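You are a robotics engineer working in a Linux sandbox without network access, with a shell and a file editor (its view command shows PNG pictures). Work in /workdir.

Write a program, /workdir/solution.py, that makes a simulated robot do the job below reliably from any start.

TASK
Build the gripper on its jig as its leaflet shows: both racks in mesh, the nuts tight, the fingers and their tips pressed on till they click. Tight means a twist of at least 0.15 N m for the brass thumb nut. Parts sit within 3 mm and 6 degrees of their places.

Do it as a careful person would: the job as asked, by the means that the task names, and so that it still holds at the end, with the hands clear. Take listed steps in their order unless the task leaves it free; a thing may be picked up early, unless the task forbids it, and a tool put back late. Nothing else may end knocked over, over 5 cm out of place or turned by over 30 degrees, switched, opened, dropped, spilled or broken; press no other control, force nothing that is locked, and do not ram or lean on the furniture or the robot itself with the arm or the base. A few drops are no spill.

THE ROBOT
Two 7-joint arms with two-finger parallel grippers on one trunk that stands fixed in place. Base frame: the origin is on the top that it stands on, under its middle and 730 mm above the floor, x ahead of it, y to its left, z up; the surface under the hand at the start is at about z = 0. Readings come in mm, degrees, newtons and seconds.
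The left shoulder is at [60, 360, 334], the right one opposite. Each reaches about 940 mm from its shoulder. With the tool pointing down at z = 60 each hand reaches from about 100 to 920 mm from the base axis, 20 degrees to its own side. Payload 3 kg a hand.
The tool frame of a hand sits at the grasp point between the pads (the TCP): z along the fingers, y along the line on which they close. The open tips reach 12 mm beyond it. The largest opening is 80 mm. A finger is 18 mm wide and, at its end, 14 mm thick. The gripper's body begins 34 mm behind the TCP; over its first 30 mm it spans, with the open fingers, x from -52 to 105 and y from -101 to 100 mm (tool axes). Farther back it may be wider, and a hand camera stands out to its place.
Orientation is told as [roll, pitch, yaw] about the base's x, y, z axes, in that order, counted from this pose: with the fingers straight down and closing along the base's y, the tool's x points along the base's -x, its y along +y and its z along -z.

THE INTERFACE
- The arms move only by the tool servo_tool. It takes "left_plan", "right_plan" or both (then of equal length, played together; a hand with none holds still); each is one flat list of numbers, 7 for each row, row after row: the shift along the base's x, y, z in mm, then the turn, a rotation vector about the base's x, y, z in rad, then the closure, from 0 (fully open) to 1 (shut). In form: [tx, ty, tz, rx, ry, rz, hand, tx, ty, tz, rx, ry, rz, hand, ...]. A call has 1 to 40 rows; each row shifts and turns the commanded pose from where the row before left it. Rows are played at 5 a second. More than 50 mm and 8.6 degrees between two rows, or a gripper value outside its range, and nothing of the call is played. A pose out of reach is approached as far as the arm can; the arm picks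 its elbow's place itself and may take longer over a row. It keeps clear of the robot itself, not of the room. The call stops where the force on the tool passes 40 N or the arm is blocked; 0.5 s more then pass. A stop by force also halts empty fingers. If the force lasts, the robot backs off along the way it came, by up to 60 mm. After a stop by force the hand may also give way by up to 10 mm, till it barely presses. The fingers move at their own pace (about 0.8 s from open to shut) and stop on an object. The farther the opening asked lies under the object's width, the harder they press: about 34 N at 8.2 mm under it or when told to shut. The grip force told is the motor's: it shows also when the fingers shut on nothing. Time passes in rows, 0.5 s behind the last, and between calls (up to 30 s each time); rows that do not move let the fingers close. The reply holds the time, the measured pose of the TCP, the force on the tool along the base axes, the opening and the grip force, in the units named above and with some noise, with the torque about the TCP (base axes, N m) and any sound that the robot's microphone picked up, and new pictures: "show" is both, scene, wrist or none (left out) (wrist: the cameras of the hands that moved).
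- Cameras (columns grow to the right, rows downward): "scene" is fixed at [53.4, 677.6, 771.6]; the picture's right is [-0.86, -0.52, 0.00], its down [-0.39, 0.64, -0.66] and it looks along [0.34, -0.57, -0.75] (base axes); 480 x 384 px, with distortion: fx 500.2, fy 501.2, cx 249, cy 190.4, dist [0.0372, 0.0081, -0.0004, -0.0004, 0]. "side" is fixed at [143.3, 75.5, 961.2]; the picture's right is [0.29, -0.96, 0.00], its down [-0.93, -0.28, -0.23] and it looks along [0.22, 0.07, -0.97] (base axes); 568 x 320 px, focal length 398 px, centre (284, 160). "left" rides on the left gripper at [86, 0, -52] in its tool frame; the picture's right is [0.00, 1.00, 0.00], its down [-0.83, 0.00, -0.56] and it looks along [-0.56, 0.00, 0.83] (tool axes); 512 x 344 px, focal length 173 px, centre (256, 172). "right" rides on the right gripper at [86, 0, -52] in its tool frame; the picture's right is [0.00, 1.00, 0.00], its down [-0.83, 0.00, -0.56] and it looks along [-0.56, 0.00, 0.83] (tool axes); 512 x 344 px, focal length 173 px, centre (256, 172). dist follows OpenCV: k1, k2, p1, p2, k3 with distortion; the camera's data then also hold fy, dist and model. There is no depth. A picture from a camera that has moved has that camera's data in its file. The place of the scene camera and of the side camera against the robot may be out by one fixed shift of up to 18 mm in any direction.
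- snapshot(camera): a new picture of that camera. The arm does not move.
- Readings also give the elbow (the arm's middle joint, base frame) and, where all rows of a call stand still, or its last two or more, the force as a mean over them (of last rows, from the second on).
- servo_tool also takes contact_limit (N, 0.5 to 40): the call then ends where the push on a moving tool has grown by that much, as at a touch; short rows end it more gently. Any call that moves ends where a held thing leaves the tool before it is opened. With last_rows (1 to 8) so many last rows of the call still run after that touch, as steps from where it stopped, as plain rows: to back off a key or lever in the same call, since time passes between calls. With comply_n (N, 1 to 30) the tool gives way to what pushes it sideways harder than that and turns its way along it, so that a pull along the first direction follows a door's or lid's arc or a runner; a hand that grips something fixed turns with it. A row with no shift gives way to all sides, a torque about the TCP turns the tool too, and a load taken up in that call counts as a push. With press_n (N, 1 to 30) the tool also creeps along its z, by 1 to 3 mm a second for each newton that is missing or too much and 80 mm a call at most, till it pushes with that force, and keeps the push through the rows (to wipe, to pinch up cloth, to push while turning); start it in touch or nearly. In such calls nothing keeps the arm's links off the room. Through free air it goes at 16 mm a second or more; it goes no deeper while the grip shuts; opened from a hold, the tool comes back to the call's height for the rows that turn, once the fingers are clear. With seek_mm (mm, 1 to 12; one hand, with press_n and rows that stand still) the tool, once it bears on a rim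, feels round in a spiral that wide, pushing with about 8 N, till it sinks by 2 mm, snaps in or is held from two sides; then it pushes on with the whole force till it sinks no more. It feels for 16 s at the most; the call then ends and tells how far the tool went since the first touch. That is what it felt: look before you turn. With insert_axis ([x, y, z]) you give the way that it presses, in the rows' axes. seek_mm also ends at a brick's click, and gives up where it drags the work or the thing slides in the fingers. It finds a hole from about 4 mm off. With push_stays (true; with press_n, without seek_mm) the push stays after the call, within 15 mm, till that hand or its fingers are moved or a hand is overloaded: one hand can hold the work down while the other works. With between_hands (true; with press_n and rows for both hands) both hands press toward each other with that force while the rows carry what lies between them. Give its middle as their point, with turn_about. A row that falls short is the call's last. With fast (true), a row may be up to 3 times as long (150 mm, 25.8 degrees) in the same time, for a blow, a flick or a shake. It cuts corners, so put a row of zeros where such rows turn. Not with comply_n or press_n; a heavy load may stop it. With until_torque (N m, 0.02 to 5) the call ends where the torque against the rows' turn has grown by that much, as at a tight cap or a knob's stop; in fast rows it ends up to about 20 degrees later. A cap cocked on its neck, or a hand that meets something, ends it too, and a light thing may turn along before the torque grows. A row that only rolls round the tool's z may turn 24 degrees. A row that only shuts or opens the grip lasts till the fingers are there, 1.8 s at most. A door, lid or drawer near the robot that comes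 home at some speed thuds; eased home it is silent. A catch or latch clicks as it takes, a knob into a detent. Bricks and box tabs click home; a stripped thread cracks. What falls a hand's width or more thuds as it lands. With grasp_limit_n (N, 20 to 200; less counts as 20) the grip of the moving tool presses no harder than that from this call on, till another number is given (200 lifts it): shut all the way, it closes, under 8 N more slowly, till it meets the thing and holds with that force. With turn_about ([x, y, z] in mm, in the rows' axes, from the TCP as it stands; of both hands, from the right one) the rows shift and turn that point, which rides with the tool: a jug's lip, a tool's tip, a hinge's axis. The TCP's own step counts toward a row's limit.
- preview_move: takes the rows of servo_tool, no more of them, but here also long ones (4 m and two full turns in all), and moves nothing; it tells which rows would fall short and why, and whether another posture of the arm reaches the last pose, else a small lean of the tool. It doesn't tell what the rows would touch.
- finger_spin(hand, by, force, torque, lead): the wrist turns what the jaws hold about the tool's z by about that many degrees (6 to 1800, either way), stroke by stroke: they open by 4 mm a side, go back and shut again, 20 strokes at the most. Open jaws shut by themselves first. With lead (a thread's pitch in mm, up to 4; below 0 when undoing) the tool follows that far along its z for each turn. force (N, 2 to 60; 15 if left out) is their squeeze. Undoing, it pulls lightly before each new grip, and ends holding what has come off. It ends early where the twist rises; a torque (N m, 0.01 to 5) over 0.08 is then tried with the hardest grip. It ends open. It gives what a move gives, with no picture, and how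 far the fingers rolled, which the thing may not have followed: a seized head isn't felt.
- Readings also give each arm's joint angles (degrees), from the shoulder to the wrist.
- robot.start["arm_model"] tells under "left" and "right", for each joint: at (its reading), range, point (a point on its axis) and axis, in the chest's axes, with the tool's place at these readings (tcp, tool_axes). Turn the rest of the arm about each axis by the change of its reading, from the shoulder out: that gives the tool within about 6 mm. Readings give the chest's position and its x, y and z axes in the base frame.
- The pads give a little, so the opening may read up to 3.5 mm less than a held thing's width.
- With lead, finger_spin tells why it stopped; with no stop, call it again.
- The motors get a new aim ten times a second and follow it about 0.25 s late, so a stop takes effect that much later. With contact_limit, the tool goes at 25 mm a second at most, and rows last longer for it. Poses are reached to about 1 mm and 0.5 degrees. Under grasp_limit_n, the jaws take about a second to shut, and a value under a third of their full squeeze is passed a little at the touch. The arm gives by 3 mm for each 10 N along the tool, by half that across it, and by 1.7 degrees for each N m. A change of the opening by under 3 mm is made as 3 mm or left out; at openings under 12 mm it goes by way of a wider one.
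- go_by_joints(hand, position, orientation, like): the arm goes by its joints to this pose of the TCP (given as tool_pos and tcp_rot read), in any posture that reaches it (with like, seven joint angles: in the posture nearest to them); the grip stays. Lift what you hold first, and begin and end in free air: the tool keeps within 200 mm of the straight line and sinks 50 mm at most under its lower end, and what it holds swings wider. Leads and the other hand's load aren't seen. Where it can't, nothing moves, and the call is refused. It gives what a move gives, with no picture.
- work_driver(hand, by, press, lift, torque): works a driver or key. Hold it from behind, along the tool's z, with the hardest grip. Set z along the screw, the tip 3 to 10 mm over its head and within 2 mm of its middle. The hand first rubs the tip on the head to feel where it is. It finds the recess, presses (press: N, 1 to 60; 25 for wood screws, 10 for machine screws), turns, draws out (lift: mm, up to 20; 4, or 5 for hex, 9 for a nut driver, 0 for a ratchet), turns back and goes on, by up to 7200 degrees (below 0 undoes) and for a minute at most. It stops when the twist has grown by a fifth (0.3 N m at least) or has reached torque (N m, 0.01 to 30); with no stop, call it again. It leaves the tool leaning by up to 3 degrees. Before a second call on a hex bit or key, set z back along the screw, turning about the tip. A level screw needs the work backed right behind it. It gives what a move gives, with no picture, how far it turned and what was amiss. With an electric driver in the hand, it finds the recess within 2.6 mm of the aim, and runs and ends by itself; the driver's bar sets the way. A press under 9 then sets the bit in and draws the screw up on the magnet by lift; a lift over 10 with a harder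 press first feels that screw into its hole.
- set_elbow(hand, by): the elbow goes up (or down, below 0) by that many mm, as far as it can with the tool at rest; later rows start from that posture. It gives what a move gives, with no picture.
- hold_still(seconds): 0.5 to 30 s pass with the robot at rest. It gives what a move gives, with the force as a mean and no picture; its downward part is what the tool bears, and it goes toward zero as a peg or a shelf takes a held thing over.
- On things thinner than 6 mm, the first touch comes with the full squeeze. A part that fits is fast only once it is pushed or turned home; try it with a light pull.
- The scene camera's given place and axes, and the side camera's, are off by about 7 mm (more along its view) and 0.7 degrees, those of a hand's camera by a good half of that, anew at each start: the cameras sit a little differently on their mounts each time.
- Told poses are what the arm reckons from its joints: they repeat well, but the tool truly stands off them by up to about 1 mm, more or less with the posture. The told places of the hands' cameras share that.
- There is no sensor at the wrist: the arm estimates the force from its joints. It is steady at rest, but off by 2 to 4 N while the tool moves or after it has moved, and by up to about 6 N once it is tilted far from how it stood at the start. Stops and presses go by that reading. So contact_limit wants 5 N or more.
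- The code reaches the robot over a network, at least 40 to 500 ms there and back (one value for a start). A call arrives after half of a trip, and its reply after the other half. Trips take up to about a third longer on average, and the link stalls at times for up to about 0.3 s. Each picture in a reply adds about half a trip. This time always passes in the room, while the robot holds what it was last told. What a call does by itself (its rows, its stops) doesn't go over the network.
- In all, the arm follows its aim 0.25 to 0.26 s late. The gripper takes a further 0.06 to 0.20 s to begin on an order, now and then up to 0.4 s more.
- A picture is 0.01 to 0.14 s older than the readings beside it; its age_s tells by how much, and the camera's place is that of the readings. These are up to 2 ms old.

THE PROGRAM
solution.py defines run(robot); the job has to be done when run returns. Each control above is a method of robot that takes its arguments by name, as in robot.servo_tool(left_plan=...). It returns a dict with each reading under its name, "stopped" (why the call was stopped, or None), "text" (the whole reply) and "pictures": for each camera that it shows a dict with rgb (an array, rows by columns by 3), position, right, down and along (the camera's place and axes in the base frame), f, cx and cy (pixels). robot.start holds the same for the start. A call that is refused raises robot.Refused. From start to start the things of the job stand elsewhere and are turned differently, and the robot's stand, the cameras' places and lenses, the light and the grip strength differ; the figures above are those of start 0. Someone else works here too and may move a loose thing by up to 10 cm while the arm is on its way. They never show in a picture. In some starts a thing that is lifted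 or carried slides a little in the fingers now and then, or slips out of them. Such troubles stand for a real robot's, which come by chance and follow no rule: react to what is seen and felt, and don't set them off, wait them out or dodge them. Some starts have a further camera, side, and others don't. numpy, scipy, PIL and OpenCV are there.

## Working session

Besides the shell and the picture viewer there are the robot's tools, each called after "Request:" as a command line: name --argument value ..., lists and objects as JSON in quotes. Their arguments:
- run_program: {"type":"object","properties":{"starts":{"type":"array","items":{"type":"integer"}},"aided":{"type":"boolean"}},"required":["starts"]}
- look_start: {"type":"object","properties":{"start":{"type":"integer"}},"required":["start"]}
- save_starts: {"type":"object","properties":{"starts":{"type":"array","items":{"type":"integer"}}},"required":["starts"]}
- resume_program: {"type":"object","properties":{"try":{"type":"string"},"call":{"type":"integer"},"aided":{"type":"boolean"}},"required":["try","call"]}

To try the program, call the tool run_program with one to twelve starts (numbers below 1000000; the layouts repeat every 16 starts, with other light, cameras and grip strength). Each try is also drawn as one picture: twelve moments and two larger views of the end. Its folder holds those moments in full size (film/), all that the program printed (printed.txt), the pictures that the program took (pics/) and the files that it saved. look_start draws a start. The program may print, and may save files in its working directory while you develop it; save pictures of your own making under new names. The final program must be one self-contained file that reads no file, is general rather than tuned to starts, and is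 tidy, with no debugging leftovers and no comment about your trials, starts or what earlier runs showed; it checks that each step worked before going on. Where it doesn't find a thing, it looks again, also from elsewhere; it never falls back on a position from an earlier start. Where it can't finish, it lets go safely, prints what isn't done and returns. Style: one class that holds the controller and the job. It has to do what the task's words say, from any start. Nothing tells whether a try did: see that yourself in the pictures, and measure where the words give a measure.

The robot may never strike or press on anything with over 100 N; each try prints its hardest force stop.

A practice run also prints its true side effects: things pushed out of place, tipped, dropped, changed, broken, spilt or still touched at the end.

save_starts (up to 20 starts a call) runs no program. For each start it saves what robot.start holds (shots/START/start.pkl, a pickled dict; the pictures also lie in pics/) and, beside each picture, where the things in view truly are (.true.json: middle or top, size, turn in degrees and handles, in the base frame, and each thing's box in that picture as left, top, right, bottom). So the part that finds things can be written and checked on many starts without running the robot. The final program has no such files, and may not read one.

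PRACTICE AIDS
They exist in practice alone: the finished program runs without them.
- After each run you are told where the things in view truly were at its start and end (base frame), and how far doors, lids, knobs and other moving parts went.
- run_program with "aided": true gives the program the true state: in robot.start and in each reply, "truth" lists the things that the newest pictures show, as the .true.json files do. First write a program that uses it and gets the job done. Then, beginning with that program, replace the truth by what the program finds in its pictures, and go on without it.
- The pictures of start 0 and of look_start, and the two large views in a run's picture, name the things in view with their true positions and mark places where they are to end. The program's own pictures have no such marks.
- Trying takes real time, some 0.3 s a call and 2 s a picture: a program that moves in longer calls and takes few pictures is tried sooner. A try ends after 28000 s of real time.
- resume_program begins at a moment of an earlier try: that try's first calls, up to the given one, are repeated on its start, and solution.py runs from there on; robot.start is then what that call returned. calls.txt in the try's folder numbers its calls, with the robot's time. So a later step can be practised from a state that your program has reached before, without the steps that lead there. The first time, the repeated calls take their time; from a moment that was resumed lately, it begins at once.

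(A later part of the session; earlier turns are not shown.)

```bash
cd /workdir/dev; cat c_vision.py c_search.py; cat t6.py t8.py lab.py
```

```text
# ---------------------------------------------------------------- pictures

def told_place(picture):
    u, _, vt = np.linalg.svd(np.array([picture['right'], picture['down'], picture['along']], float).T)
    return pose(picture['position'], u @ vt)


def make_view(picture, mount, tool, opening):
    """A hand camera's picture, with the hand's own fingers as things that hide the rest."""
    told, rgb = told_place(picture), np.asarray(picture['rgb'])
    hiders = [(JAW, tool @ turn(EZ, a) @ shift(0, opening / 2, 0)) for a in (0, 180)] + [(PALM, tool)]
    return SimpleNamespace(told=told, camera=told @ mount, tool=tool, f=float(picture['f']), rgb=rgb, hiders=hiders,
                           centre=np.array([picture['cx'], picture['cy']]) - 0.5,
                           image=cv2.GaussianBlur(np.sqrt(rgb.astype(np.float32) + 4), (0, 0), 0.5))


def project(view, points):
    local = apply(inverse(view.camera), points)
    return local[..., :2] / np.maximum(local[..., 2:], 1e-3) * view.f + view.centre


def in_picture(view, pixels, border=4):
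    size = np.array(view.rgb.shape[1::-1]) - 1
    return np.all((pixels > border) & (pixels < size - border), axis=-1)


def unhidden(view, points, hiders):
    eye = view.camera[:3, 3]
    seen = np.ones(len(points), bool)
    for b, p in hiders:
        rays = points - eye
        to_middle = apply(p, b.middle) - eye
        near = seen & (np.linalg.norm(np.cross(unit(rays), to_middle), axis=1) < b.radius)
        if near.any():
            hit = first_hit(b, apply(inverse(p), eye), rays[near] @ p[:3, :3])
            seen[near] = hit > 1 - 0.7 / np.linalg.norm(rays[near], axis=1)
    return seen


def visible_edges(b, p, view, hiders):
    """Points on the body's edges that the view shows: in space, in the picture, and the edge's normal there."""
    points, tangents = outline_of_rounds(b, apply(inverse(p), view.camera[:3, 3]))
    points, tangents = apply(p, np.r_[b.points, points]), np.r_[b.tangents, tangents] @ p[:3, :3].T
    pixels = project(view, points)
    keep = in_picture(view, pixels) & (np.abs(np.sum(unit(points - view.camera[:3, 3]) * tangents, axis=1)) < 0.96)
    keep[keep] = unhidden(view, points[keep], [*view.hiders, *hiders])
    along = unit(project(view, points[keep] + 0.5 * tangents[keep]) - pixels[keep])
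    return points[keep], pixels[keep], along[:, ::-1] * [-1, 1]


def sample(image, pixels, method=cv2.INTER_LINEAR):
    pixels = np.asarray(pixels, np.float32)
    return cv2.remap(image, pixels[..., 0], pixels[..., 1], method, borderMode=cv2.BORDER_REPLICATE)


def find_edges(view, pixels, normals, window):
    """For each pixel, how far along its normal the likeliest edge lies, and how clear that edge is (0 to 1)."""
    steps = np.arange(-window - 1, window + 1.01, 0.5)
    line = pixels[:, None] + steps[:, None] * normals[:, None]
    side = 0.8 * normals[:, None, ::-1] * [1, -1]
    left, middle, right = (sample(view.image, line + k * side, cv2.INTER_CUBIC) for k in (-1, 0, 1))
    profile = (left + middle + right) / 3
    slope = np.linalg.norm(profile[:, 2:] - profile[:, :-2], axis=2)
    askew = np.linalg.norm(left - right, axis=2)[:, 2:-2] / 1.6
    before, here, after = slope[:, :-2], slope[:, 1:-1], slope[:, 2:]
    clarity = np.clip((here - 1.2 * askew - 0.12) / 0.6, 0, 1) * (here >= after) * (here > before)
    merit = clarity * np.minimum(here, 3) ** 0.3 * np.exp(-0.5 * (steps[2:-2] / (0.6 * window)) ** 2)
    at = np.arange(len(pixels)), merit.argmax(1)
    bend = np.minimum(before[at] - 2 * here[at] + after[at], -1e-6)
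    return steps[2:-2][at[1]] + np.clip(0.25 * (before[at] - after[at]) / bend, -0.25, 0.25), clarity[at]


def edge_equations(group, p, view, window, hiders=()):
    """Rows that tie a step of a group's pose, and one of the camera's mount, to the offsets of the edges found."""
    bodies = [(b, p @ offset) for b, offset in group]
    points, pixels, normals = map(np.concatenate, zip(*(visible_edges(*one, view, [*bodies, *hiders]) for one in bodies)))
    if not len(points):
        return np.zeros((0, 12)), np.zeros(0), np.zeros(0)
    local = apply(inverse(view.camera), points)
    inner = np.c_[normals, -np.sum(normals * local[:, :2], axis=1) / local[:, 2]] * view.f / local[:, 2:]
    outer = inner @ view.camera[:3, :3].T
    rows = np.c_[outer, np.cross(points - p[:3, 3], outer), -inner, -np.cross(local, inner)]
    return (rows, *find_edges(view, pixels, normals, window))


def robust_step(equations, pull, offset, window, sway=0.35):
    """Least squares over views that each may stand `sway` mm off, with a prior `pull` towards `offset`."""
    step, slack = np.zeros(len(pull)), [np.zeros(3)] * len(equations)
    for _ in range(5):
        normal, side, parts = pull.copy(), pull @ offset, []
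        for (rows, offsets, clarity), s in zip(equations, slack):
            rows, moves = rows[:, :len(pull)], rows[:, :3]
            weight = 2 * clarity / (1 + ((offsets - rows @ step - moves @ s) / (0.27 * window)) ** 2)
            own = np.linalg.inv(moves.T @ (moves * weight[:, None]) + np.eye(3) / sway ** 2)
            shared, own_side = rows.T @ (moves * weight[:, None]), moves.T @ (weight * offsets)
            normal += rows.T @ (rows * weight[:, None]) - shared @ own @ shared.T
            side += rows.T @ (weight * offsets) - shared @ own @ own_side
            parts.append((own, shared, own_side))
        step = np.linalg.solve(normal, side)
        slack = [own @ (own_side - shared.T @ step) for own, shared, own_side in parts]
    return step


def agreement(equations, within=0.9):
    """The share of a body's visible edges that the pictures bear out."""
    found = np.concatenate([np.minimum(2 * clarity, 1) * (np.abs(offsets) < within) for _, offsets, clarity in equations])
    return found.sum() / (len(found) + 6)


def stiffness(spread, axes=np.eye(3)):
    """A prior for a pose step from its spreads along and about the given axes (mm, degrees)."""
    frame = np.kron(np.eye(2), axes)
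    return frame @ np.diag(np.r_[spread[:3], np.radians(spread[3:])] ** -2.0) @ frame.T


def fit_pose(group, start, views, pull, windows=(4, 3, 2, 1.5, 1.5), hiders=(), sway=0.3):
    """The pose near `start` at which the edges of a group of bodies lie on those of the pictures, and their agreement."""
    p = start
    for window in windows:
        equations = [edge_equations(group, p, view, window, hiders) for view in views]
        p = nudged(p, robust_step(equations, pull, difference(p, start), window, sway))
    return p, agreement([edge_equations(group, p, view, 1.5, hiders) for view in views])


def fit_mount(group, start, views, mount):
    """Fits a group's pose and the way the camera sits on the hand together. Returns both, and their agreement."""
    p, pull = start, block_diag(stiffness([8, 8, 1.5, 0.3, 0.3, 4]), stiffness([3, 3, 7, 0.4, 0.4, 0.4]))
    for window in (8, 6, 4, 3, 2, 1.5, 1.5, 1.5):
        for view in views:
            view.camera = view.told @ mount
        equations = [edge_equations(group, p, view, window) for view in views]
        step = robust_step(equations, pull, np.r_[difference(p, start), difference(mount, np.eye(4))], window)
        p, mount = nudged(p, step[:6]), mount @ nudged(np.eye(4), step[6:])
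    return p, mount, agreement(equations)


# ---------------------------------------------------------------- finding things on the green mat

LAYERS = np.arange(3.0, 64, 6)
COLOURS = ('any', 'red', 'orange', 'brass', 'dark', 'grey', 'cream')


def ramp(x, low, high):
    return np.clip((x - low) / (high - low), 0, 1)


def widened(heights, by):
    size = 2 * round(by / CELL) + 1
    return cv2.dilate(heights, cv2.getStructuringElement(cv2.MORPH_ELLIPSE, (size, size)))


def classify(view):
    """For each pixel: whether it shows the room at all, and how well it fits each of COLOURS ('any': not the mat)."""
    rgb = view.rgb.astype(np.float32) + 4
    green = (rgb[..., 1] > 1.12 * rgb[..., 0]) & (rgb[..., 1] > 1.02 * rgb[..., 2])
    red, light, blue = np.moveaxis(np.log(rgb / np.median(rgb[green] if green.any() else rgb[0], axis=0)), -1, 0)
    warm, cool = red - light, blue - light
    solid = np.maximum(ramp(np.hypot(warm - np.clip(0.2 * light, 0, 0.1), cool), 0.1, 0.2), ramp(light, -1.2, -1.6))
    plain = solid * ramp(warm, 0.7, 0.5) * ramp(cool, -0.2, -0.05)
    rows, columns = np.mgrid[2:rgb.shape[0]:4, 2:rgb.shape[1]:4]
    far = apply(view.camera, np.c_[(np.c_[columns.ravel(), rows.ravel()] - view.centre) / view.f, np.ones(rows.size)] * 500)
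    seen = cv2.erode(unhidden(view, far, view.hiders).reshape(rows.shape).astype(np.float32), np.ones((3, 3)))
    return np.dstack([solid, ramp(warm, 0.5, 0.8) * ramp(cool, -0.25, -0.05), ramp(warm, 0.6, 0.85) * ramp(cool, -0.05, -0.25),
                      ramp(warm, 0.95, 0.7) * ramp(cool, -0.1, -0.3), plain * ramp(light, 0.2, -0.3),
                      plain * ramp(light, -0.7, -0.1), plain * ramp(light, -0.8, -0.3) * ramp(cool - 0.4 * warm, 0.05, -0.03),
                      cv2.resize(seen, rgb.shape[1::-1], interpolation=cv2.INTER_NEAREST)]).astype(np.float32)


def make_volume(views, low, high):
    """What the views tell about the space over a piece of the bench: which of it is filled, and in what colour."""
    corner = MAP_CORNER + CELL * ((np.array(low, float) - MAP_CORNER) // CELL)
    shape = ((high - corner) // CELL).astype(int)
    spots = corner + CELL * (np.moveaxis(np.indices(shape), 0, -1) + 0.5)
    sums = np.zeros((len(LAYERS), *shape, len(COLOURS) + 1), np.float32)
    for view in views:
        classes = classify(view)
        classes[..., :-1] *= classes[..., -1:]
        for layer, z in zip(sums, LAYERS):
            pixels = project(view, np.dstack([spots, np.full(shape, z)]))
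            layer += sample(classes, np.clip(pixels, -9, 999)) * in_picture(view, pixels, 1)[..., None]
    count = sums[..., -1]
    filled = 1 - np.clip((count - sums[..., 0]) / np.maximum(0.3 * count, 0.9), 0, 1)
    shares = np.moveaxis(sums[..., :-1] / np.maximum(count, 0.5)[..., None], -1, 0)
    return SimpleNamespace(corner=corner, spots=spots, filled=filled, count=count, colour=dict(zip(COLOURS, filled * shares)))


def make_template(b, rest, coloured=None, spacing=2.5):
    """Points of the layers that the resting body's coloured piece fills, and points that would be seen to be empty."""
    hull = apply(rest, b.hull)
    across = [np.arange(a - 7, z + 7, spacing) for a, z in zip(hull.min(0)[:2], hull.max(0)[:2])]
    points = np.stack(np.meshgrid(*across, LAYERS[LAYERS < hull[:, 2].max() + 12]), axis=-1).reshape(-1, 3)
    local = apply(inverse(rest), points)
    depth = depth_outside(b, local)
    eyes = apply(inverse(rest), [(0, 0, 300), (170, 0, 280), (-170, 0, 280), (0, 170, 280), (0, -170, 280)])
    missed = sum(np.isinf(first_hit(b, eye, local - eye)) for eye in eyes)
    chosen = [points[mask] for mask in (depth_outside(coloured or b, local) < -0.6, (depth > 1.5) & (depth < 7) & (missed >= 2))]
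    return [some[np.random.default_rng(0).permutation(len(some))[:260]] for some in chosen]


def match(volume, template, colour, turns, spots):
    """How well the template fits at each of the spots when turned by each of the turns."""
    inside = volume.colour[colour]
    outside = (volume.filled + inside) / 2
    scores = np.zeros((len(turns), len(spots)), np.float32)
    for values, points, sign in ((inside, template[0], 1), (outside, template[1], -1)):
        for score, p in zip(scores, turns):
            cells = ((spots[:, None] + apply(p, points)[:, :2] - volume.corner) * (1 / CELL)).astype(np.int32)
            cells = np.clip(cells, 0, np.array(values.shape[1:]) - 1)
            score += sign * values[np.searchsorted(LAYERS, points[:, 2] - 1), cells[..., 0], cells[..., 1]].mean(1)
    return scores


def search(volume, template, colour, span, most):
    """The best few places for a template, well apart, as (score, pose)."""
    middle = template[0].mean(0) * [1, 1, 0]
    template = [points - middle for points in template]
    radius = np.linalg.norm(template[0][:, :2], axis=1).mean()
    layers = np.searchsorted(LAYERS, template[0][:, 2] - 1)
    likely = np.tensordot(np.bincount(layers, minlength=len(LAYERS)) / len(layers), volume.colour[colour], 1)
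    stride = int(np.clip(radius / 7, 1, 4))
    likely = cv2.GaussianBlur(likely, (0, 0), 0.4 * radius / CELL)[::stride, ::stride]
    spots = volume.spots[::stride, ::stride][likely > 0.2]
    spots = spots[np.argsort(-likely[likely > 0.2])[:6000]]
    turns = [turn(EZ, a) for a in np.arange(0, span, 12)]
    scores = match(volume, template, colour, turns, spots)
    found = []
    while len(found) < most and scores.size and scores.max() > 0.05:
        i, j = np.unravel_index(scores.argmax(), scores.shape)
        near = spots[j] + np.mgrid[-2:3, -2:3].reshape(2, -1).T * 0.6 * stride
        finer = [turn(EZ, a) @ turns[i] for a in ((0, -3, 3, -6, 6) if len(turns) > 1 else (0,))]
        fine = match(volume, template, colour, finer, near)
        k, n = np.unravel_index(fine.argmax(), fine.shape)
        found.append((fine.max(), shift(*near[n], 0) @ finer[k] @ shift(*-middle)))
        scores[:, np.linalg.norm(spots - spots[j], axis=1) < 1.5 * radius + 5] = 0
    return found


def find_leaflet(volume, views):
    """The pose of the leaflet's stand, from the edge on which its sloping face meets the mat."""
    points = np.stack(np.meshgrid(np.arange(-19, 20, 2.0), np.arange(-232, 233, 8.0), LAYERS[0]), axis=-1).reshape(-1, 3)
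    under = (points[:, 0] > 0) & (np.abs(points[:, 1]) < 210)
    fits = [fit_pose(LEAFLET.alone, place @ turn(EZ, a), views, stiffness([8, 20, 1, 0.3, 0.3, 3]), (6, 4, 3, 2), sway=1)
            for _, place in search(volume, [points[under], points[~under]], 'any', 1, 1) for a in (0, -2.5, 2.5)]
    return max(fits, key=lambda fit: fit[1])[0] if fits else None


def strange_heights(volume, known):
    """Heights of the small things on the mat that aren't on the map of known ones. Tape counts for nothing."""
    tape = cv2.morphologyEx(np.uint8(volume.colour['brass'][0] > 0.4), cv2.MORPH_OPEN, np.ones((25, 1)))
    strange = (volume.filled[0] > 0.5) & (widened(tape, 6) == 0) & (widened(known, 8) == 0)
    _, labels, boxes, _ = cv2.connectedComponentsWithStats(cv2.morphologyEx(np.uint8(strange), cv2.MORPH_OPEN, np.ones((5, 5))))
    small = (boxes[:, 2:4].max(1) * CELL < 150)[labels] & (labels > 0)
    return small * np.minimum(6 * np.cumprod(volume.filled > 0.5, axis=0).sum(0), 30)


def face_shade(view, p, hiders):
    """How bright the mouth of a fingertip's socket looks against its rim, if it lies at p; None if out of sight."""
    mouth = [(x, y, 0) for x in (-2, 0, 2) for y in (-6, -3, 0, 3, 6)]
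    rim = [(x, y, 0) for x in (-2, 0, 2) for y in (-10.9, 10.9)] + [(x, y, 0) for x in (-5.6, 5.6) for y in (-6, 0, 6)]
    points = apply(p, mouth + rim)
    pixels = project(view, points)
    if unit(p[:3, 3] - view.camera[:3, 3]) @ p[:3, 2] < 0.45 or not in_picture(view, pixels).all():
        return None
    if not unhidden(view, points, [*view.hiders, *hiders]).all():
        return None
    red = sample(view.rgb[..., 0].astype(np.float32), pixels[None])[0] + 4
    return np.median(red[:len(mouth)]) / np.median(red[len(mouth):])


def tooth_turn(views, p):
    """By how many degrees the pinion's teeth are turned against the pose p."""
    angles, radii = np.meshgrid(np.radians(np.arange(0, 360, 2)), (9, 10, 11))
    points = apply(p, np.dstack([radii * np.cos(angles), radii * np.sin(angles), np.full(radii.shape, 5)]))
    waves = 0
    for view in views:
        classes = sample(classify(view), project(view, points))
        waves += np.sum((classes[..., 0] - classes[..., 0].mean()) * classes[..., -1] * np.exp(10j * (angles - np.pi / 10)))
    return np.degrees(np.angle(waves)) / 10
from lab import *
import json
for _f in ('e_motion.py',): exec(open('/workdir/dev/e_motion.py').read()+open('/workdir/dev/f_job.py').read())
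def fake(k):
    run=SURV[k]; n=int(run.split('start')[1])%16
    st=pickle.load(open(f'/workdir/shots/{n}/start.pkl','rb')); B=GripperBuilder(SimpleNamespace(start=st))
    vs=LV(run+'/survey',pickle.load(open('mounts.pkl','rb'))[run]); B.find_jig(vs); V=B.bench_volume(vs); B.find_parts(V,vs); B.map_bench(V,vs); return B,vs
if __name__=='__main__':
  ims=[]
  for k in map(int,sys.argv[1:]):
    t=time.time(); B,vs=fake(k); print(SURV[k],'missing',[p.kind.name for p in B.loose if p.pose is None],round(time.time()-t,1))
    ims.append(np.ascontiguousarray(cv2.applyColorMap(np.uint8(np.minimum(B.heights()*2.5+30*~B.mat,255)),cv2.COLORMAP_TURBO)[480:50:-1,780:200:-1]))
    for name,kind,seat,off in B.steps:
        part=next((p for p in B.loose if p.kind is kind and p.pose is not None),None); t=time.time(); o=''
        if part is None: break
        for i in range(4):
            pl=next(B.plans(part,B.built[seat].pose@off),None)
            if pl is None: o+=' NONE'+str(part.pose[:2,3].round()); break
            g=kind.grips.tools[pl.grip]; B.hand=pl.hand; o+=f' {pl.hand[0]}{lean_of(part.pose@pl.twin@g):.0f}'
            if pl.spot is None: o+=f'>{lean_of(g):.0f}'; break
            o+=f'>{lean_of(pl.spot@g):.0f}@{pl.spot[0,3]:.0f},{pl.spot[1,3]:.0f}'; part.pose=pl.spot
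        part.pose=B.built[seat].pose@off; B.built[name]=B.loose.pop([x is part for x in B.loose].index(True))
        print(f' {kind.name}{o} ({time.time()-t:.0f}s)',end=';')
    print()
  cv2.imwrite('../v/a.png',grid(ims,2))
from t6 import *
k=int(sys.argv[1]); B,vs=fake(k); print([p.kind.name for p in B.loose if p.pose is None],B.built['jig'].pose[:3,3])
for i,(name,kind,seat,off) in enumerate(B.steps):
    part=next(p for p in B.loose if p.kind is kind); goal=B.built[seat].pose@off; g=kind.grips
    if str(i) in sys.argv[2:]:
        rel=make_relief(B.heights(part)); f=B.efforts(g,goal@kind.twins,g.final,RELEASE,rel); t=B.efforts(g,part.pose@kind.twins,np.ones_like(g.final),GAP,rel)
        for h in (0,1):
            print(name,part.pose[:3,3].round(),'lr'[h],'fit',{int(a):round(float(f[h].min(0)[lean_of(g.tools).round()==a].min()),1) for a in sorted(set(lean_of(g.tools[g.final]).round()))},'take n',np.isfinite(t[h]).sum(),round(t[h].min(),1))
        tools=goal@g.tools[g.final][:1]
        if kind.name=='nut':
            tools=goal@kind.twins@g.tools[g.final][0]; print(crowding(rel,tools,27,0)); 
            for hand in SIDES:
                j,ok=postures(B.arms[hand],tools); print(ok*1,strain(j),wrist_clearance(rel.wrist,B.arms[hand],j).round())
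    part.pose=goal; B.built[name]=B.loose.pop([x is part for x in B.loose].index(True))
import sys,glob,pickle,time,os; sys.path.insert(0,'/workdir/dev')
from mont import grid
for _f in ('a_geom.py','b_parts.py','c_vision.py','c_search.py','d_arm.py','d_kinds.py'): exec(open('/workdir/dev/'+_f).read())
np.set_printoptions(precision=2,suppress=True,linewidth=200)
def LV(pat,mount=np.eye(4)):
    out=[]
    for f in sorted(glob.glob(f'/workdir/runs/{pat}*.pkl')):
        p=pickle.load(open(f,'rb')); v=make_view(p,mount,p['tool'],p['opening']); v.name=f; v.truth=p.get('truth'); out.append(v)
    return out
BOD={'gear motor':(MOTOR,(0,0,31.5)),'motor housing':(HOUSING,(0,0,17.5)),'rack guide':(GUIDE,(0,0,7)),'brass pinion':(PINION,(0,0,12)),'slotted cover':(COVER,(0,0,3)),'toothed rack':(RACK,(0,0,16)),'brass thumb nut':(NUT,(0,0,8)),'gripper finger':(FINGER,(0,-8.8,31)),'rubber fingertip':(TIP,(0,0,11))}
def tpose(t):
    b,c=BOD[t['name']]; R=turn(EZ,t['yaw'])
    if t['name']=='brass pinion': R=R@turn(EZ,18)
    return pose(t['centre'])@R@turn(EY,t['tilt'])@shift(*-np.array(c))
def truths(vs):
    T={}
    for v in vs:
        for t in v.truth or []:
            if t['name'] in BOD: T[(t['name'],round(t['centre'][0]/9),round(t['centre'][1]/9))]=t
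    return list(T.values())
def overlay(v,items,c,half,out=400,gam=.6):
    u=project(v,np.array(c,float)); z=apply(inverse(v.camera),c)[2]; s=out/2/(half*v.f/z)
    im=cv2.warpAffine(np.ascontiguousarray(v.rgb[...,::-1]),np.array([[s,0,out/2-s*u[0]],[0,s,out/2-s*u[1]]]),(out,out),flags=cv2.INTER_CUBIC); im=(255*(im/255.)**gam).astype(np.uint8)
    for i,(b,p) in enumerate(items):
        for q in (visible_edges(b,p,v,items)[1]-u)*s+out/2: cv2.circle(im,(int(q[0]*16),int(q[1]*16)),12,[(255,0,255),(0,255,255),(255,255,0)][i%3],-1,cv2.LINE_AA,4)
    return im
SURV=sorted(os.path.basename(d) for d in glob.glob('/workdir/runs/01[123]_*'))
```

```bash
cd /workdir; ls; ls runs; ls start0 start0/pics; cat runs/014_start18/log.txt | tail -40 | cut -c1-260
```

```text
dev
pics
runs
shots
solution.py
start0
v
002_start1
003_start0
004_start0
005_start0
006_start6
007_start0
008_start0
009_start0
010_start0
011_start16
012_start17
012_start18
012_start19
012_start20
012_start21
012_start22
012_start23
012_start24
013_start25
013_start26
013_start27
013_start29
014_start18
start0:
pics

start0/pics:
000_left.json
000_left.png
000_right.json
000_right.png
000_scene.json
000_scene.png
000_side.json
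000_side.png
  take True left lean 34.0 w 16.9 spot [315. 219.] #427
   #430 servo_tool {'contact_limit': 5} z 38.3 F [1.9, 0.0, 1.9] w 16.9 | left joints allow a turn about the tool's z of: [280.0, -120.0] stops so far: 1, the hardest at 40 N stopped in row 12 (left hand): the force on the tool changed by as much as was asked;
  refit finger v82 [-0.47  1.03 -0.36  0.01 -0.    0.68] 0.85 est-true [-0.17  1.29 -0.36] yaw -149.3/31.0 tilt 0.0/0
   #445 servo_tool {'contact_limit': 8} z 36.6 F [-1.4, 0.3, -0.2] w 26.8 | right joints allow a turn about the tool's z of: [110.0, -280.0] stops so far: 1, the hardest at 40 N
   #446 servo_tool {'contact_limit': 6} z 30.8 F [-3.0, 1.3, 0.0] w 26.8 | right joints allow a turn about the tool's z of: [110.0, -280.0] stops so far: 1, the hardest at 40 N
  take True right lean 0.0 w 18.1 spot None #448
  assembly [ 0.05  0.24 -0.33  0.14  0.02 -0.24] seat [-0.09 -0.11 -0.33] 0.68
  held v85 [-0.6   0.05 -0.45  0.19  0.04  0.03] 0.81 est-true [-0.69  1.09  0.48] yaw -90.7/89.0 tilt 0.6/1
  assembly [ 0.03 -0.15 -0.02 -0.03  0.08 -0.  ] seat [ 0.04 -0.05 -0.15] 0.64
   #461 servo_tool {'contact_limit': 6} z 124.0 F [-3.8, -0.2, 0.6] w 18.1 | right joints allow a turn about the tool's z of: [160.0, -210.0] stops so far: 1, the hardest at 40 N
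    sink (10, 1.2) False at [-0.09  0.11  9.95  0.17  0.23  0.17]
   #462 servo_tool {'contact_limit': 6} z 117.0 F [-0.7, -0.7, -0.8] w 18.1 | right joints allow a turn about the tool's z of: [160.0, -210.0] stops so far: 1, the hardest at 40 N
    sink (3, 2.5) False at [-0.14  0.46  2.95  0.17  0.23  0.17]
   #463 servo_tool {'contact_limit': 6} z 116.7 F [-2.9, 0.0, 1.3] w 18.1 | right joints allow a turn about the tool's z of: [160.0, -210.0] stops so far: 1, the hardest at 40 N stopped in row 3 (right hand): the force on the tool changed by as much as was ask
    sink (-3, 1.2) True at [-0.34  0.55  2.65  0.17  0.23  0.17]
   #464 servo_tool {'press_n': 28} z 115.1 F [-10.8, -8.0, 28.1] w 18.1 | right joints allow a turn about the tool's z of: [200.0, -210.0] heard: snap stops so far: 1, the hardest at 40 N
    push (28,) at [-1.18  0.08  1.14  0.47  0.03  0.08]
  confirm v86 [-1.19  1.92  0.09  0.44 -1.3   0.49] 0.5 est-true [-0.22  0.83 -1.8 ] yaw -90.4/89.0 tilt 1.9/3
DONE first finger #467 t=1193.2 cpu=43
  refit finger v88 [ 1.57 -0.02 -0.03 -0.01 -0.01  0.7 ] 0.84 est-true [ 1.76  0.19 -0.74] yaw -17.4/163.0 tilt 101.9/103
   #482 servo_tool {'contact_limit': 8} z 23.6 F [1.3, 0.3, 1.2] w 27.9 | left joints allow a turn about the tool's z of: [340.0, -110.0] stops so far: 1, the hardest at 40 N
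   #483 servo_tool {'contact_limit': 6} z 16.9 F [0.0, -2.1, -0.6] w 27.9 | left joints allow a turn about the tool's z of: [340.0, -110.0] stops so far: 1, the hardest at 40 N
  take True left lean 27.0 w 16.9 spot [309. -77.] #485
   #486 preview left hand would fall short: row 8, 9, 10 (row 8: the arm would meet the robot's body; short by 12.0 mm and 16.0 degrees; no clear posture reaches the last pose from here; it does with the tool turned by [-13.0, 7.0, 0.0] degrees about the base 
   #487 preview left hand would fall short: row 8, 9, 10 (row 8: the arm would meet the robot's body; short by 9.0 mm and 12.0 degrees; no clear posture reaches the last pose from here; it does with the tool turned by [-13.0, 7.0, 0.0] degrees about the base a
   #488 preview left hand would fall short: row 8, 9, 10 (row 8: the arm would meet the robot's body; short by 6.0 mm and 3.0 degrees; no clear posture reaches the last pose from here; it does with the tool turned by [-13.0, 7.0, 0.0] degrees about the base ax
   #489 preview left hand would fall short: row 8, 9, 10 (row 8: the arm would meet the robot's body; short by 7.0 mm and 2.0 degrees; no clear posture reaches the last pose from here; it does with the tool turned by [-13.0, 7.0, 0.0] degrees about the base ax
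Traceback (most recent call last):
  File "solution.py", line 1420, in run
    try: B.build()
         ~~~~~~~^^
  File "solution.py", line 1350, in build
    self.do_step(name, kind, self.built[seat], offset)
    ~~~~~~~~~~~~^^^^^^^^^^^^^^^^^^^^^^^^^^^^^^^^^^^^^^
  File "solution.py", line 1386, in g
    r = f(self, *a, **k); after(self, r, before, *a, **k); return r
  File "solution.py", line 1342, in do_step
    raise Trouble('no way on with the %s' % kind.name)
<run_path>.Trouble: no way on with the finger
```

```bash
cd /workdir; ls runs/014_start18 | head -20; ls runs/014_start18/film; ls shots; ls shots/3; ls pics | head; cat runs/014_start18/printed.txt | tail -30 | cut -c1-300
```

```text
calls.txt
film
film.png
log.txt
pics
printed.txt
solution.py
view_000.pkl
view_001.pkl
view_002.pkl
view_003.pkl
view_004.pkl
view_005.pkl
view_006.pkl
view_007.pkl
view_008.pkl
view_009.pkl
view_010.pkl
view_011.pkl
view_012.pkl
00_0s.png
01_42s.png
02_83s.png
03_115s.png
04_179s.png
05_259s.png
06_363s.png
07_498s.png
08_783s.png
09_931s.png
10_1107s.png
11_1238s.png
0
1
10
11
12
13
14
15
2
3
4
5
6
7
8
9
pics
start.pkl
second finger no way on with the finger
recent call last):
  File "solution.py", line 1420, in run
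    try: B.build()
         ~~~~~~~^^
  File "solution.py", line 1350, in build
    self.do_step(name, kind, self.built[seat], offset)
    ~~~~~~~~~~~~^^^^^^^^^^^^^^^^^^^^^^^^^^^^^^^^^^^^^^
  File "solution.py", line 1386, in g
    r = f(self, *a, **k); after(self, r, before, *a, **k); return r
  File "solution.py", line 1342, in do_step
    raise Trouble('no way on with the %s' % kind.name)
<run_path>.Trouble: no way on with the finger
```

View /workdir/runs/014_start18/film.png

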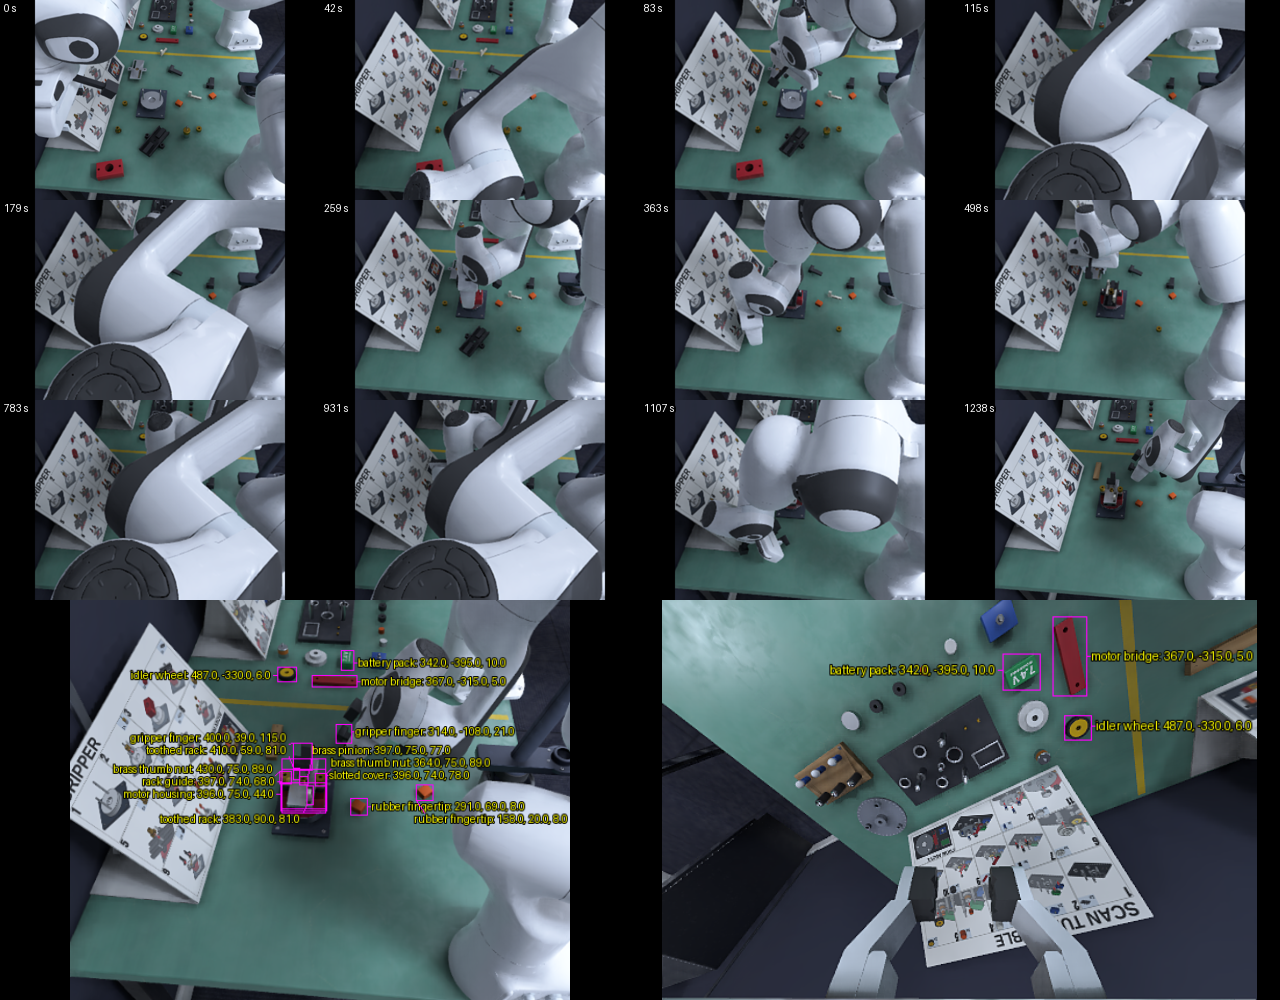

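```bash
cd /workdir; sed -e 's/[a-z]* joints allow a turn about the tool.s z of: \[[^]]*\]//; s/stops so far: [0-9]*, the hardest at [0-9]* N//' runs/014_start18/log.txt | grep -n -A22 "DONE housing" | cut -c1-330; sed -e 's/[a-z]* joints allow a turn about the tool.s z of: \[[^]]*\]//; s/stops so far: [0-9]*, the hardest at [0-9]* N//' runs/014_start18/log.txt | grep -A32 "DONE cover" | cut -c1-420
```

```text
33:DONE housing #133 t=263.9 cpu=20
34-  refit guide v33 [ 0.35 -0.51  0.39 -0.   -0.   -0.09] 0.79 est-true [-0.08  0.84 -0.07] yaw 58.8/59.0 tilt 0.0/0
35-   #145 servo_tool {'contact_limit': 8} z 22.3 F [1.1, -1.3, -0.4] w 56.2 | 
36-   #146 servo_tool {'contact_limit': 6} z 16.3 F [2.0, -0.8, -0.5] w 56.2 | 
37-  take True left lean 22.0 w 46.4 spot None #148
38-  assembly [ 0.07  0.67  0.06 -0.03 -0.47  0.03] seat [ 0.  0. -0.] 0.84
39-  held v36 [ 1.05  0.48  0.61 -0.09  0.08 -0.34] 0.79 est-true [ 0.15  1.16 -0.32] yaw 90.1/-90.0 tilt 0.6/1
40-  assembly [ 0.42 -0.11  1.17 -0.06 -0.43  0.03] seat [-0.  0.  0.] 0.81
41-   #161 servo_tool {'contact_limit': 6} z 104.5 F [1.9, -2.4, 0.7] w 46.4 | 
42-    sink (26.5, 1.2) False at [-0.43 -0.06 26.41  0.09  0.03 -0.31]
43-   #162 servo_tool {'contact_limit': 6} z 86.6 F [1.1, -0.6, 0.4] w 46.4 |  stopped in row 9 (left hand): the force on the tool changed by as much as was asked; the commanded pose now lies on the row's line, as far along as the tool got
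44-    sink (3, 2.5) True at [-0.5  -0.29  8.5   0.18  0.03 -0.07]
45-   #163 servo_tool {'press_n': 10, 'seek_mm': 3} z 76.2 F [0.9, 0.6, 2.4] w 46.5 |  the left tool went since the first touch: [-0.1, 0.0, -1.3] stopped in row 10 (left hand): it sank and bears again, or is held from two sides; the commanded pose is now the measured one
46-    push (10,) at [-0.14 -1.07 -0.1   0.88 -2.06 -1.58]
47-   #164 servo_tool {'contact_limit': 6} z 76.6 F [-0.7, -2.3, -0.4] w 46.5 |   stopped in row 1 (left hand): the force on the tool passed its limit at 40 N (the readings are from after the stop); the commanded pose is now the measured one
48-    sink (26.5, 1.2) True at [-0.77 -1.42  0.21  0.43 -1.96 -1.37]
49-  confirm v37 [ 1.03 -0.43 -0.3   0.12  0.31 -0.67] 0.79 est-true [1.   0.99 0.09] yaw 89.4/-91.0 tilt 0.5/0
50-DONE guide #167 t=330.1 cpu=21
51-  refit pinion v38 [ 0.82  0.11  0.25 -0.    0.    0.  ] 0.84 est-true [ 0.47  0.68 -0.01] yaw 30.0/-128.0 tilt 0.0/0
52-  study pinion v38 est-true [ 0.47  0.68 -0.01] yaw 15.4/-128.0 tilt 0.0/0
53-  refit pinion v40 [-0.59 -0.58 -0.37 -0.   -0.   -0.  ] 0.7 est-true [-0.12  0.1  -0.37] yaw 15.4/-128.0 tilt 0.0/0
54-   #182 servo_tool {'contact_limit': 8} z 29.3 F [1.7, -1.9, 0.6] w 23.6 |  
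55-   #183 servo_tool {'contact_limit': 6} z 23.3 F [1.4, -2.1, -1.7] w 23.6 |  
DONE cover #302 t=535.5 cpu=27
  refit nut v64 [-0.17 -0.3  -0.31  0.   -0.   -0.  ] 0.84 est-true [-0.28  0.42 -0.54] yaw 6.0/-170.0 tilt 0.0/0
   #316 servo_tool {'contact_limit': 8} z 26.3 F [-0.5, -0.5, -0.9] w 28.9 |  
   #317 servo_tool {'contact_limit': 6} z 20.5 F [-3.2, 1.8, 0.3] w 28.9 |  
  take True right lean 0.0 w 18.6 spot None #319
  assembly [ 0.04 -0.13  0.56  0.17 -0.61  0.18] seat [ 0.  0. -0.] 0.77
  held v67 [-0.58  0.59 -0.23 -0.41 -0.1  -0.01] 0.78 est-true [-0.22  0.39 -0.49] yaw -134.7/-147.0 tilt 1.3/1
  assembly [-0.01 -0.03  0.02  0.01 -0.05  0.03] seat [0. 0. 0.] 0.77
   #332 servo_tool {'contact_limit': 6} z 109.9 F [-2.6, 1.1, -1.9] w 18.6 |   stopped in row 8 (right hand): the force on the tool changed by as much as was asked; the commanded pose now lies on the row's line, as far along as the tool got
    sink (3, 1.2) True at [-0.52 -0.07  8.88  0.25  0.01  0.12]
   #333 finger_spin {'hand': 'right', 'by': 1800, 'force': 15, 'torque': 0.25, 'lead': 1} z 106.9 F [-1.0, 0.7, -0.5] w 30.8 |  fingers rolled: 980.0 strokes: 6
   #334 finger_spin {'hand': 'right', 'by': 1800, 'force': 15, 'torque': 0.25, 'lead': 1} z 104.7 F [-3.4, -0.5, -0.6] w 29.6 |  fingers rolled: 950.0 strokes: 6
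   #335 finger_spin {'hand': 'right', 'by': 1800, 'force': 15, 'torque': 0.25, 'lead': 1} z 104.5 F [-2.7, -0.4, -1.1] w 30.6 |  fingers rolled: 793.0 strokes: 7 stopped: the twist at the wrist rose to the torque asked for
  confirm v68 [ 1.29  0.93  0.2  -0.07  0.05  0.  ] 0.68 est-true [-0.07  0.68 -0.58] yaw 90.6/153.0 tilt 1.3/0
DONE first nut #338 t=786.5 cpu=29
  refit nut v70 [-0.75 -0.38  0.34  0.    0.01  0.  ] 0.87 est-true [-0.53  0.01  0.16] yaw 3.0/-33.0 tilt 0.0/0
   #347 servo_tool {'contact_limit': 8} z 22.7 F [-3.9, 1.4, -1.0] w 29.6 |  
   #348 servo_tool {'contact_limit': 6} z 17.0 F [-4.6, -0.1, -0.3] w 29.6 |  
  take True right lean 8.0 w 18.8 spot [255. 167.] #350
   #353 servo_tool {'contact_limit': 5} z 16.7 F [-2.5, -1.0, 0.3] w 18.8 |   stopped in row 13 (right hand): the force on the tool changed by as much as was asked; the commanded pose now lies on the row's line, as far along as the tool got
  refit nut v72 [ 0.24  0.51 -0.6  -0.   -0.    0.  ] 0.81 est-true [ 0.44  0.43 -0.6 ] yaw 90.0/-126.0 tilt 0.0/0
   #368 servo_tool {'contact_limit': 8} z 26.0 F [-1.8, 0.1, -1.0] w 27.0 |  
   #369 servo_tool {'contact_limit': 6} z 21.0 F [-2.6, 0.6, -0.6] w 27.0 |  
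  take True right lean 0.0 w 18.6 spot None #371
  assembly [-1.02 -0.04  0.21  0.06  0.44 -0.23] seat [-0. -0. -0.] 0.76
  held v75 [-1.22  0.63 -0.54 -0.33  0.1  -0.  ] 0.82 est-true [ 0.79  0.92 -0.22] yaw -134.9/-66.0 tilt 1.2/2
  assembly [-0.11 -0.14  0.06 -0.08  0.12 -0.01] seat [ 0. -0.  0.] 0.77
   #382 servo_tool {'contact_limit': 6} z 107.9 F [0.6, 1.6, 1.4] w 18.6 |   stopped in row 10 (right hand): the force on the tool changed by as much as was asked; the commanded pose now lies on the row's line, as far along as the tool got
    sink (3, 1.2) True at [-1.04  0.89  5.1   0.02  0.22  0.04]
   #383 finger_spin {'hand': 'right', 'by': 1800, 'force': 15, 'torque': 0.25, 'lead': 1} z 104.5 F [-1.3, 0.7, -0.4] w 31.0 |  fingers rolled: 1030.0 strokes: 7
   #384 finger_spin {'hand': 'right', 'by': 1800, 'force': 15, 'torque': 0.25, 'lead': 1} z 102.3 F [-3.0, -0.2, -2.0] w 31.0 |  fingers rolled: 900.0 strokes: 6
   #385 finger_spin {'hand': 'right', 'by': 1800, 'force': 15, 'torque': 0.25, 'lead': 1} z 101.1 F [-2.2, 1.1, -1.5] w 30.8 |  fingers rolled: 279.0 strokes: 4 stopped: the twist at the wrist rose to the torque asked for
  confirm v76 [ 1.29  0.66 -0.05 -0.1   0.1   0.  ] 0.81 est-true [-0.35  0.84  0.7 ] yaw 90.4/-54.0 tilt 0.7/0
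```

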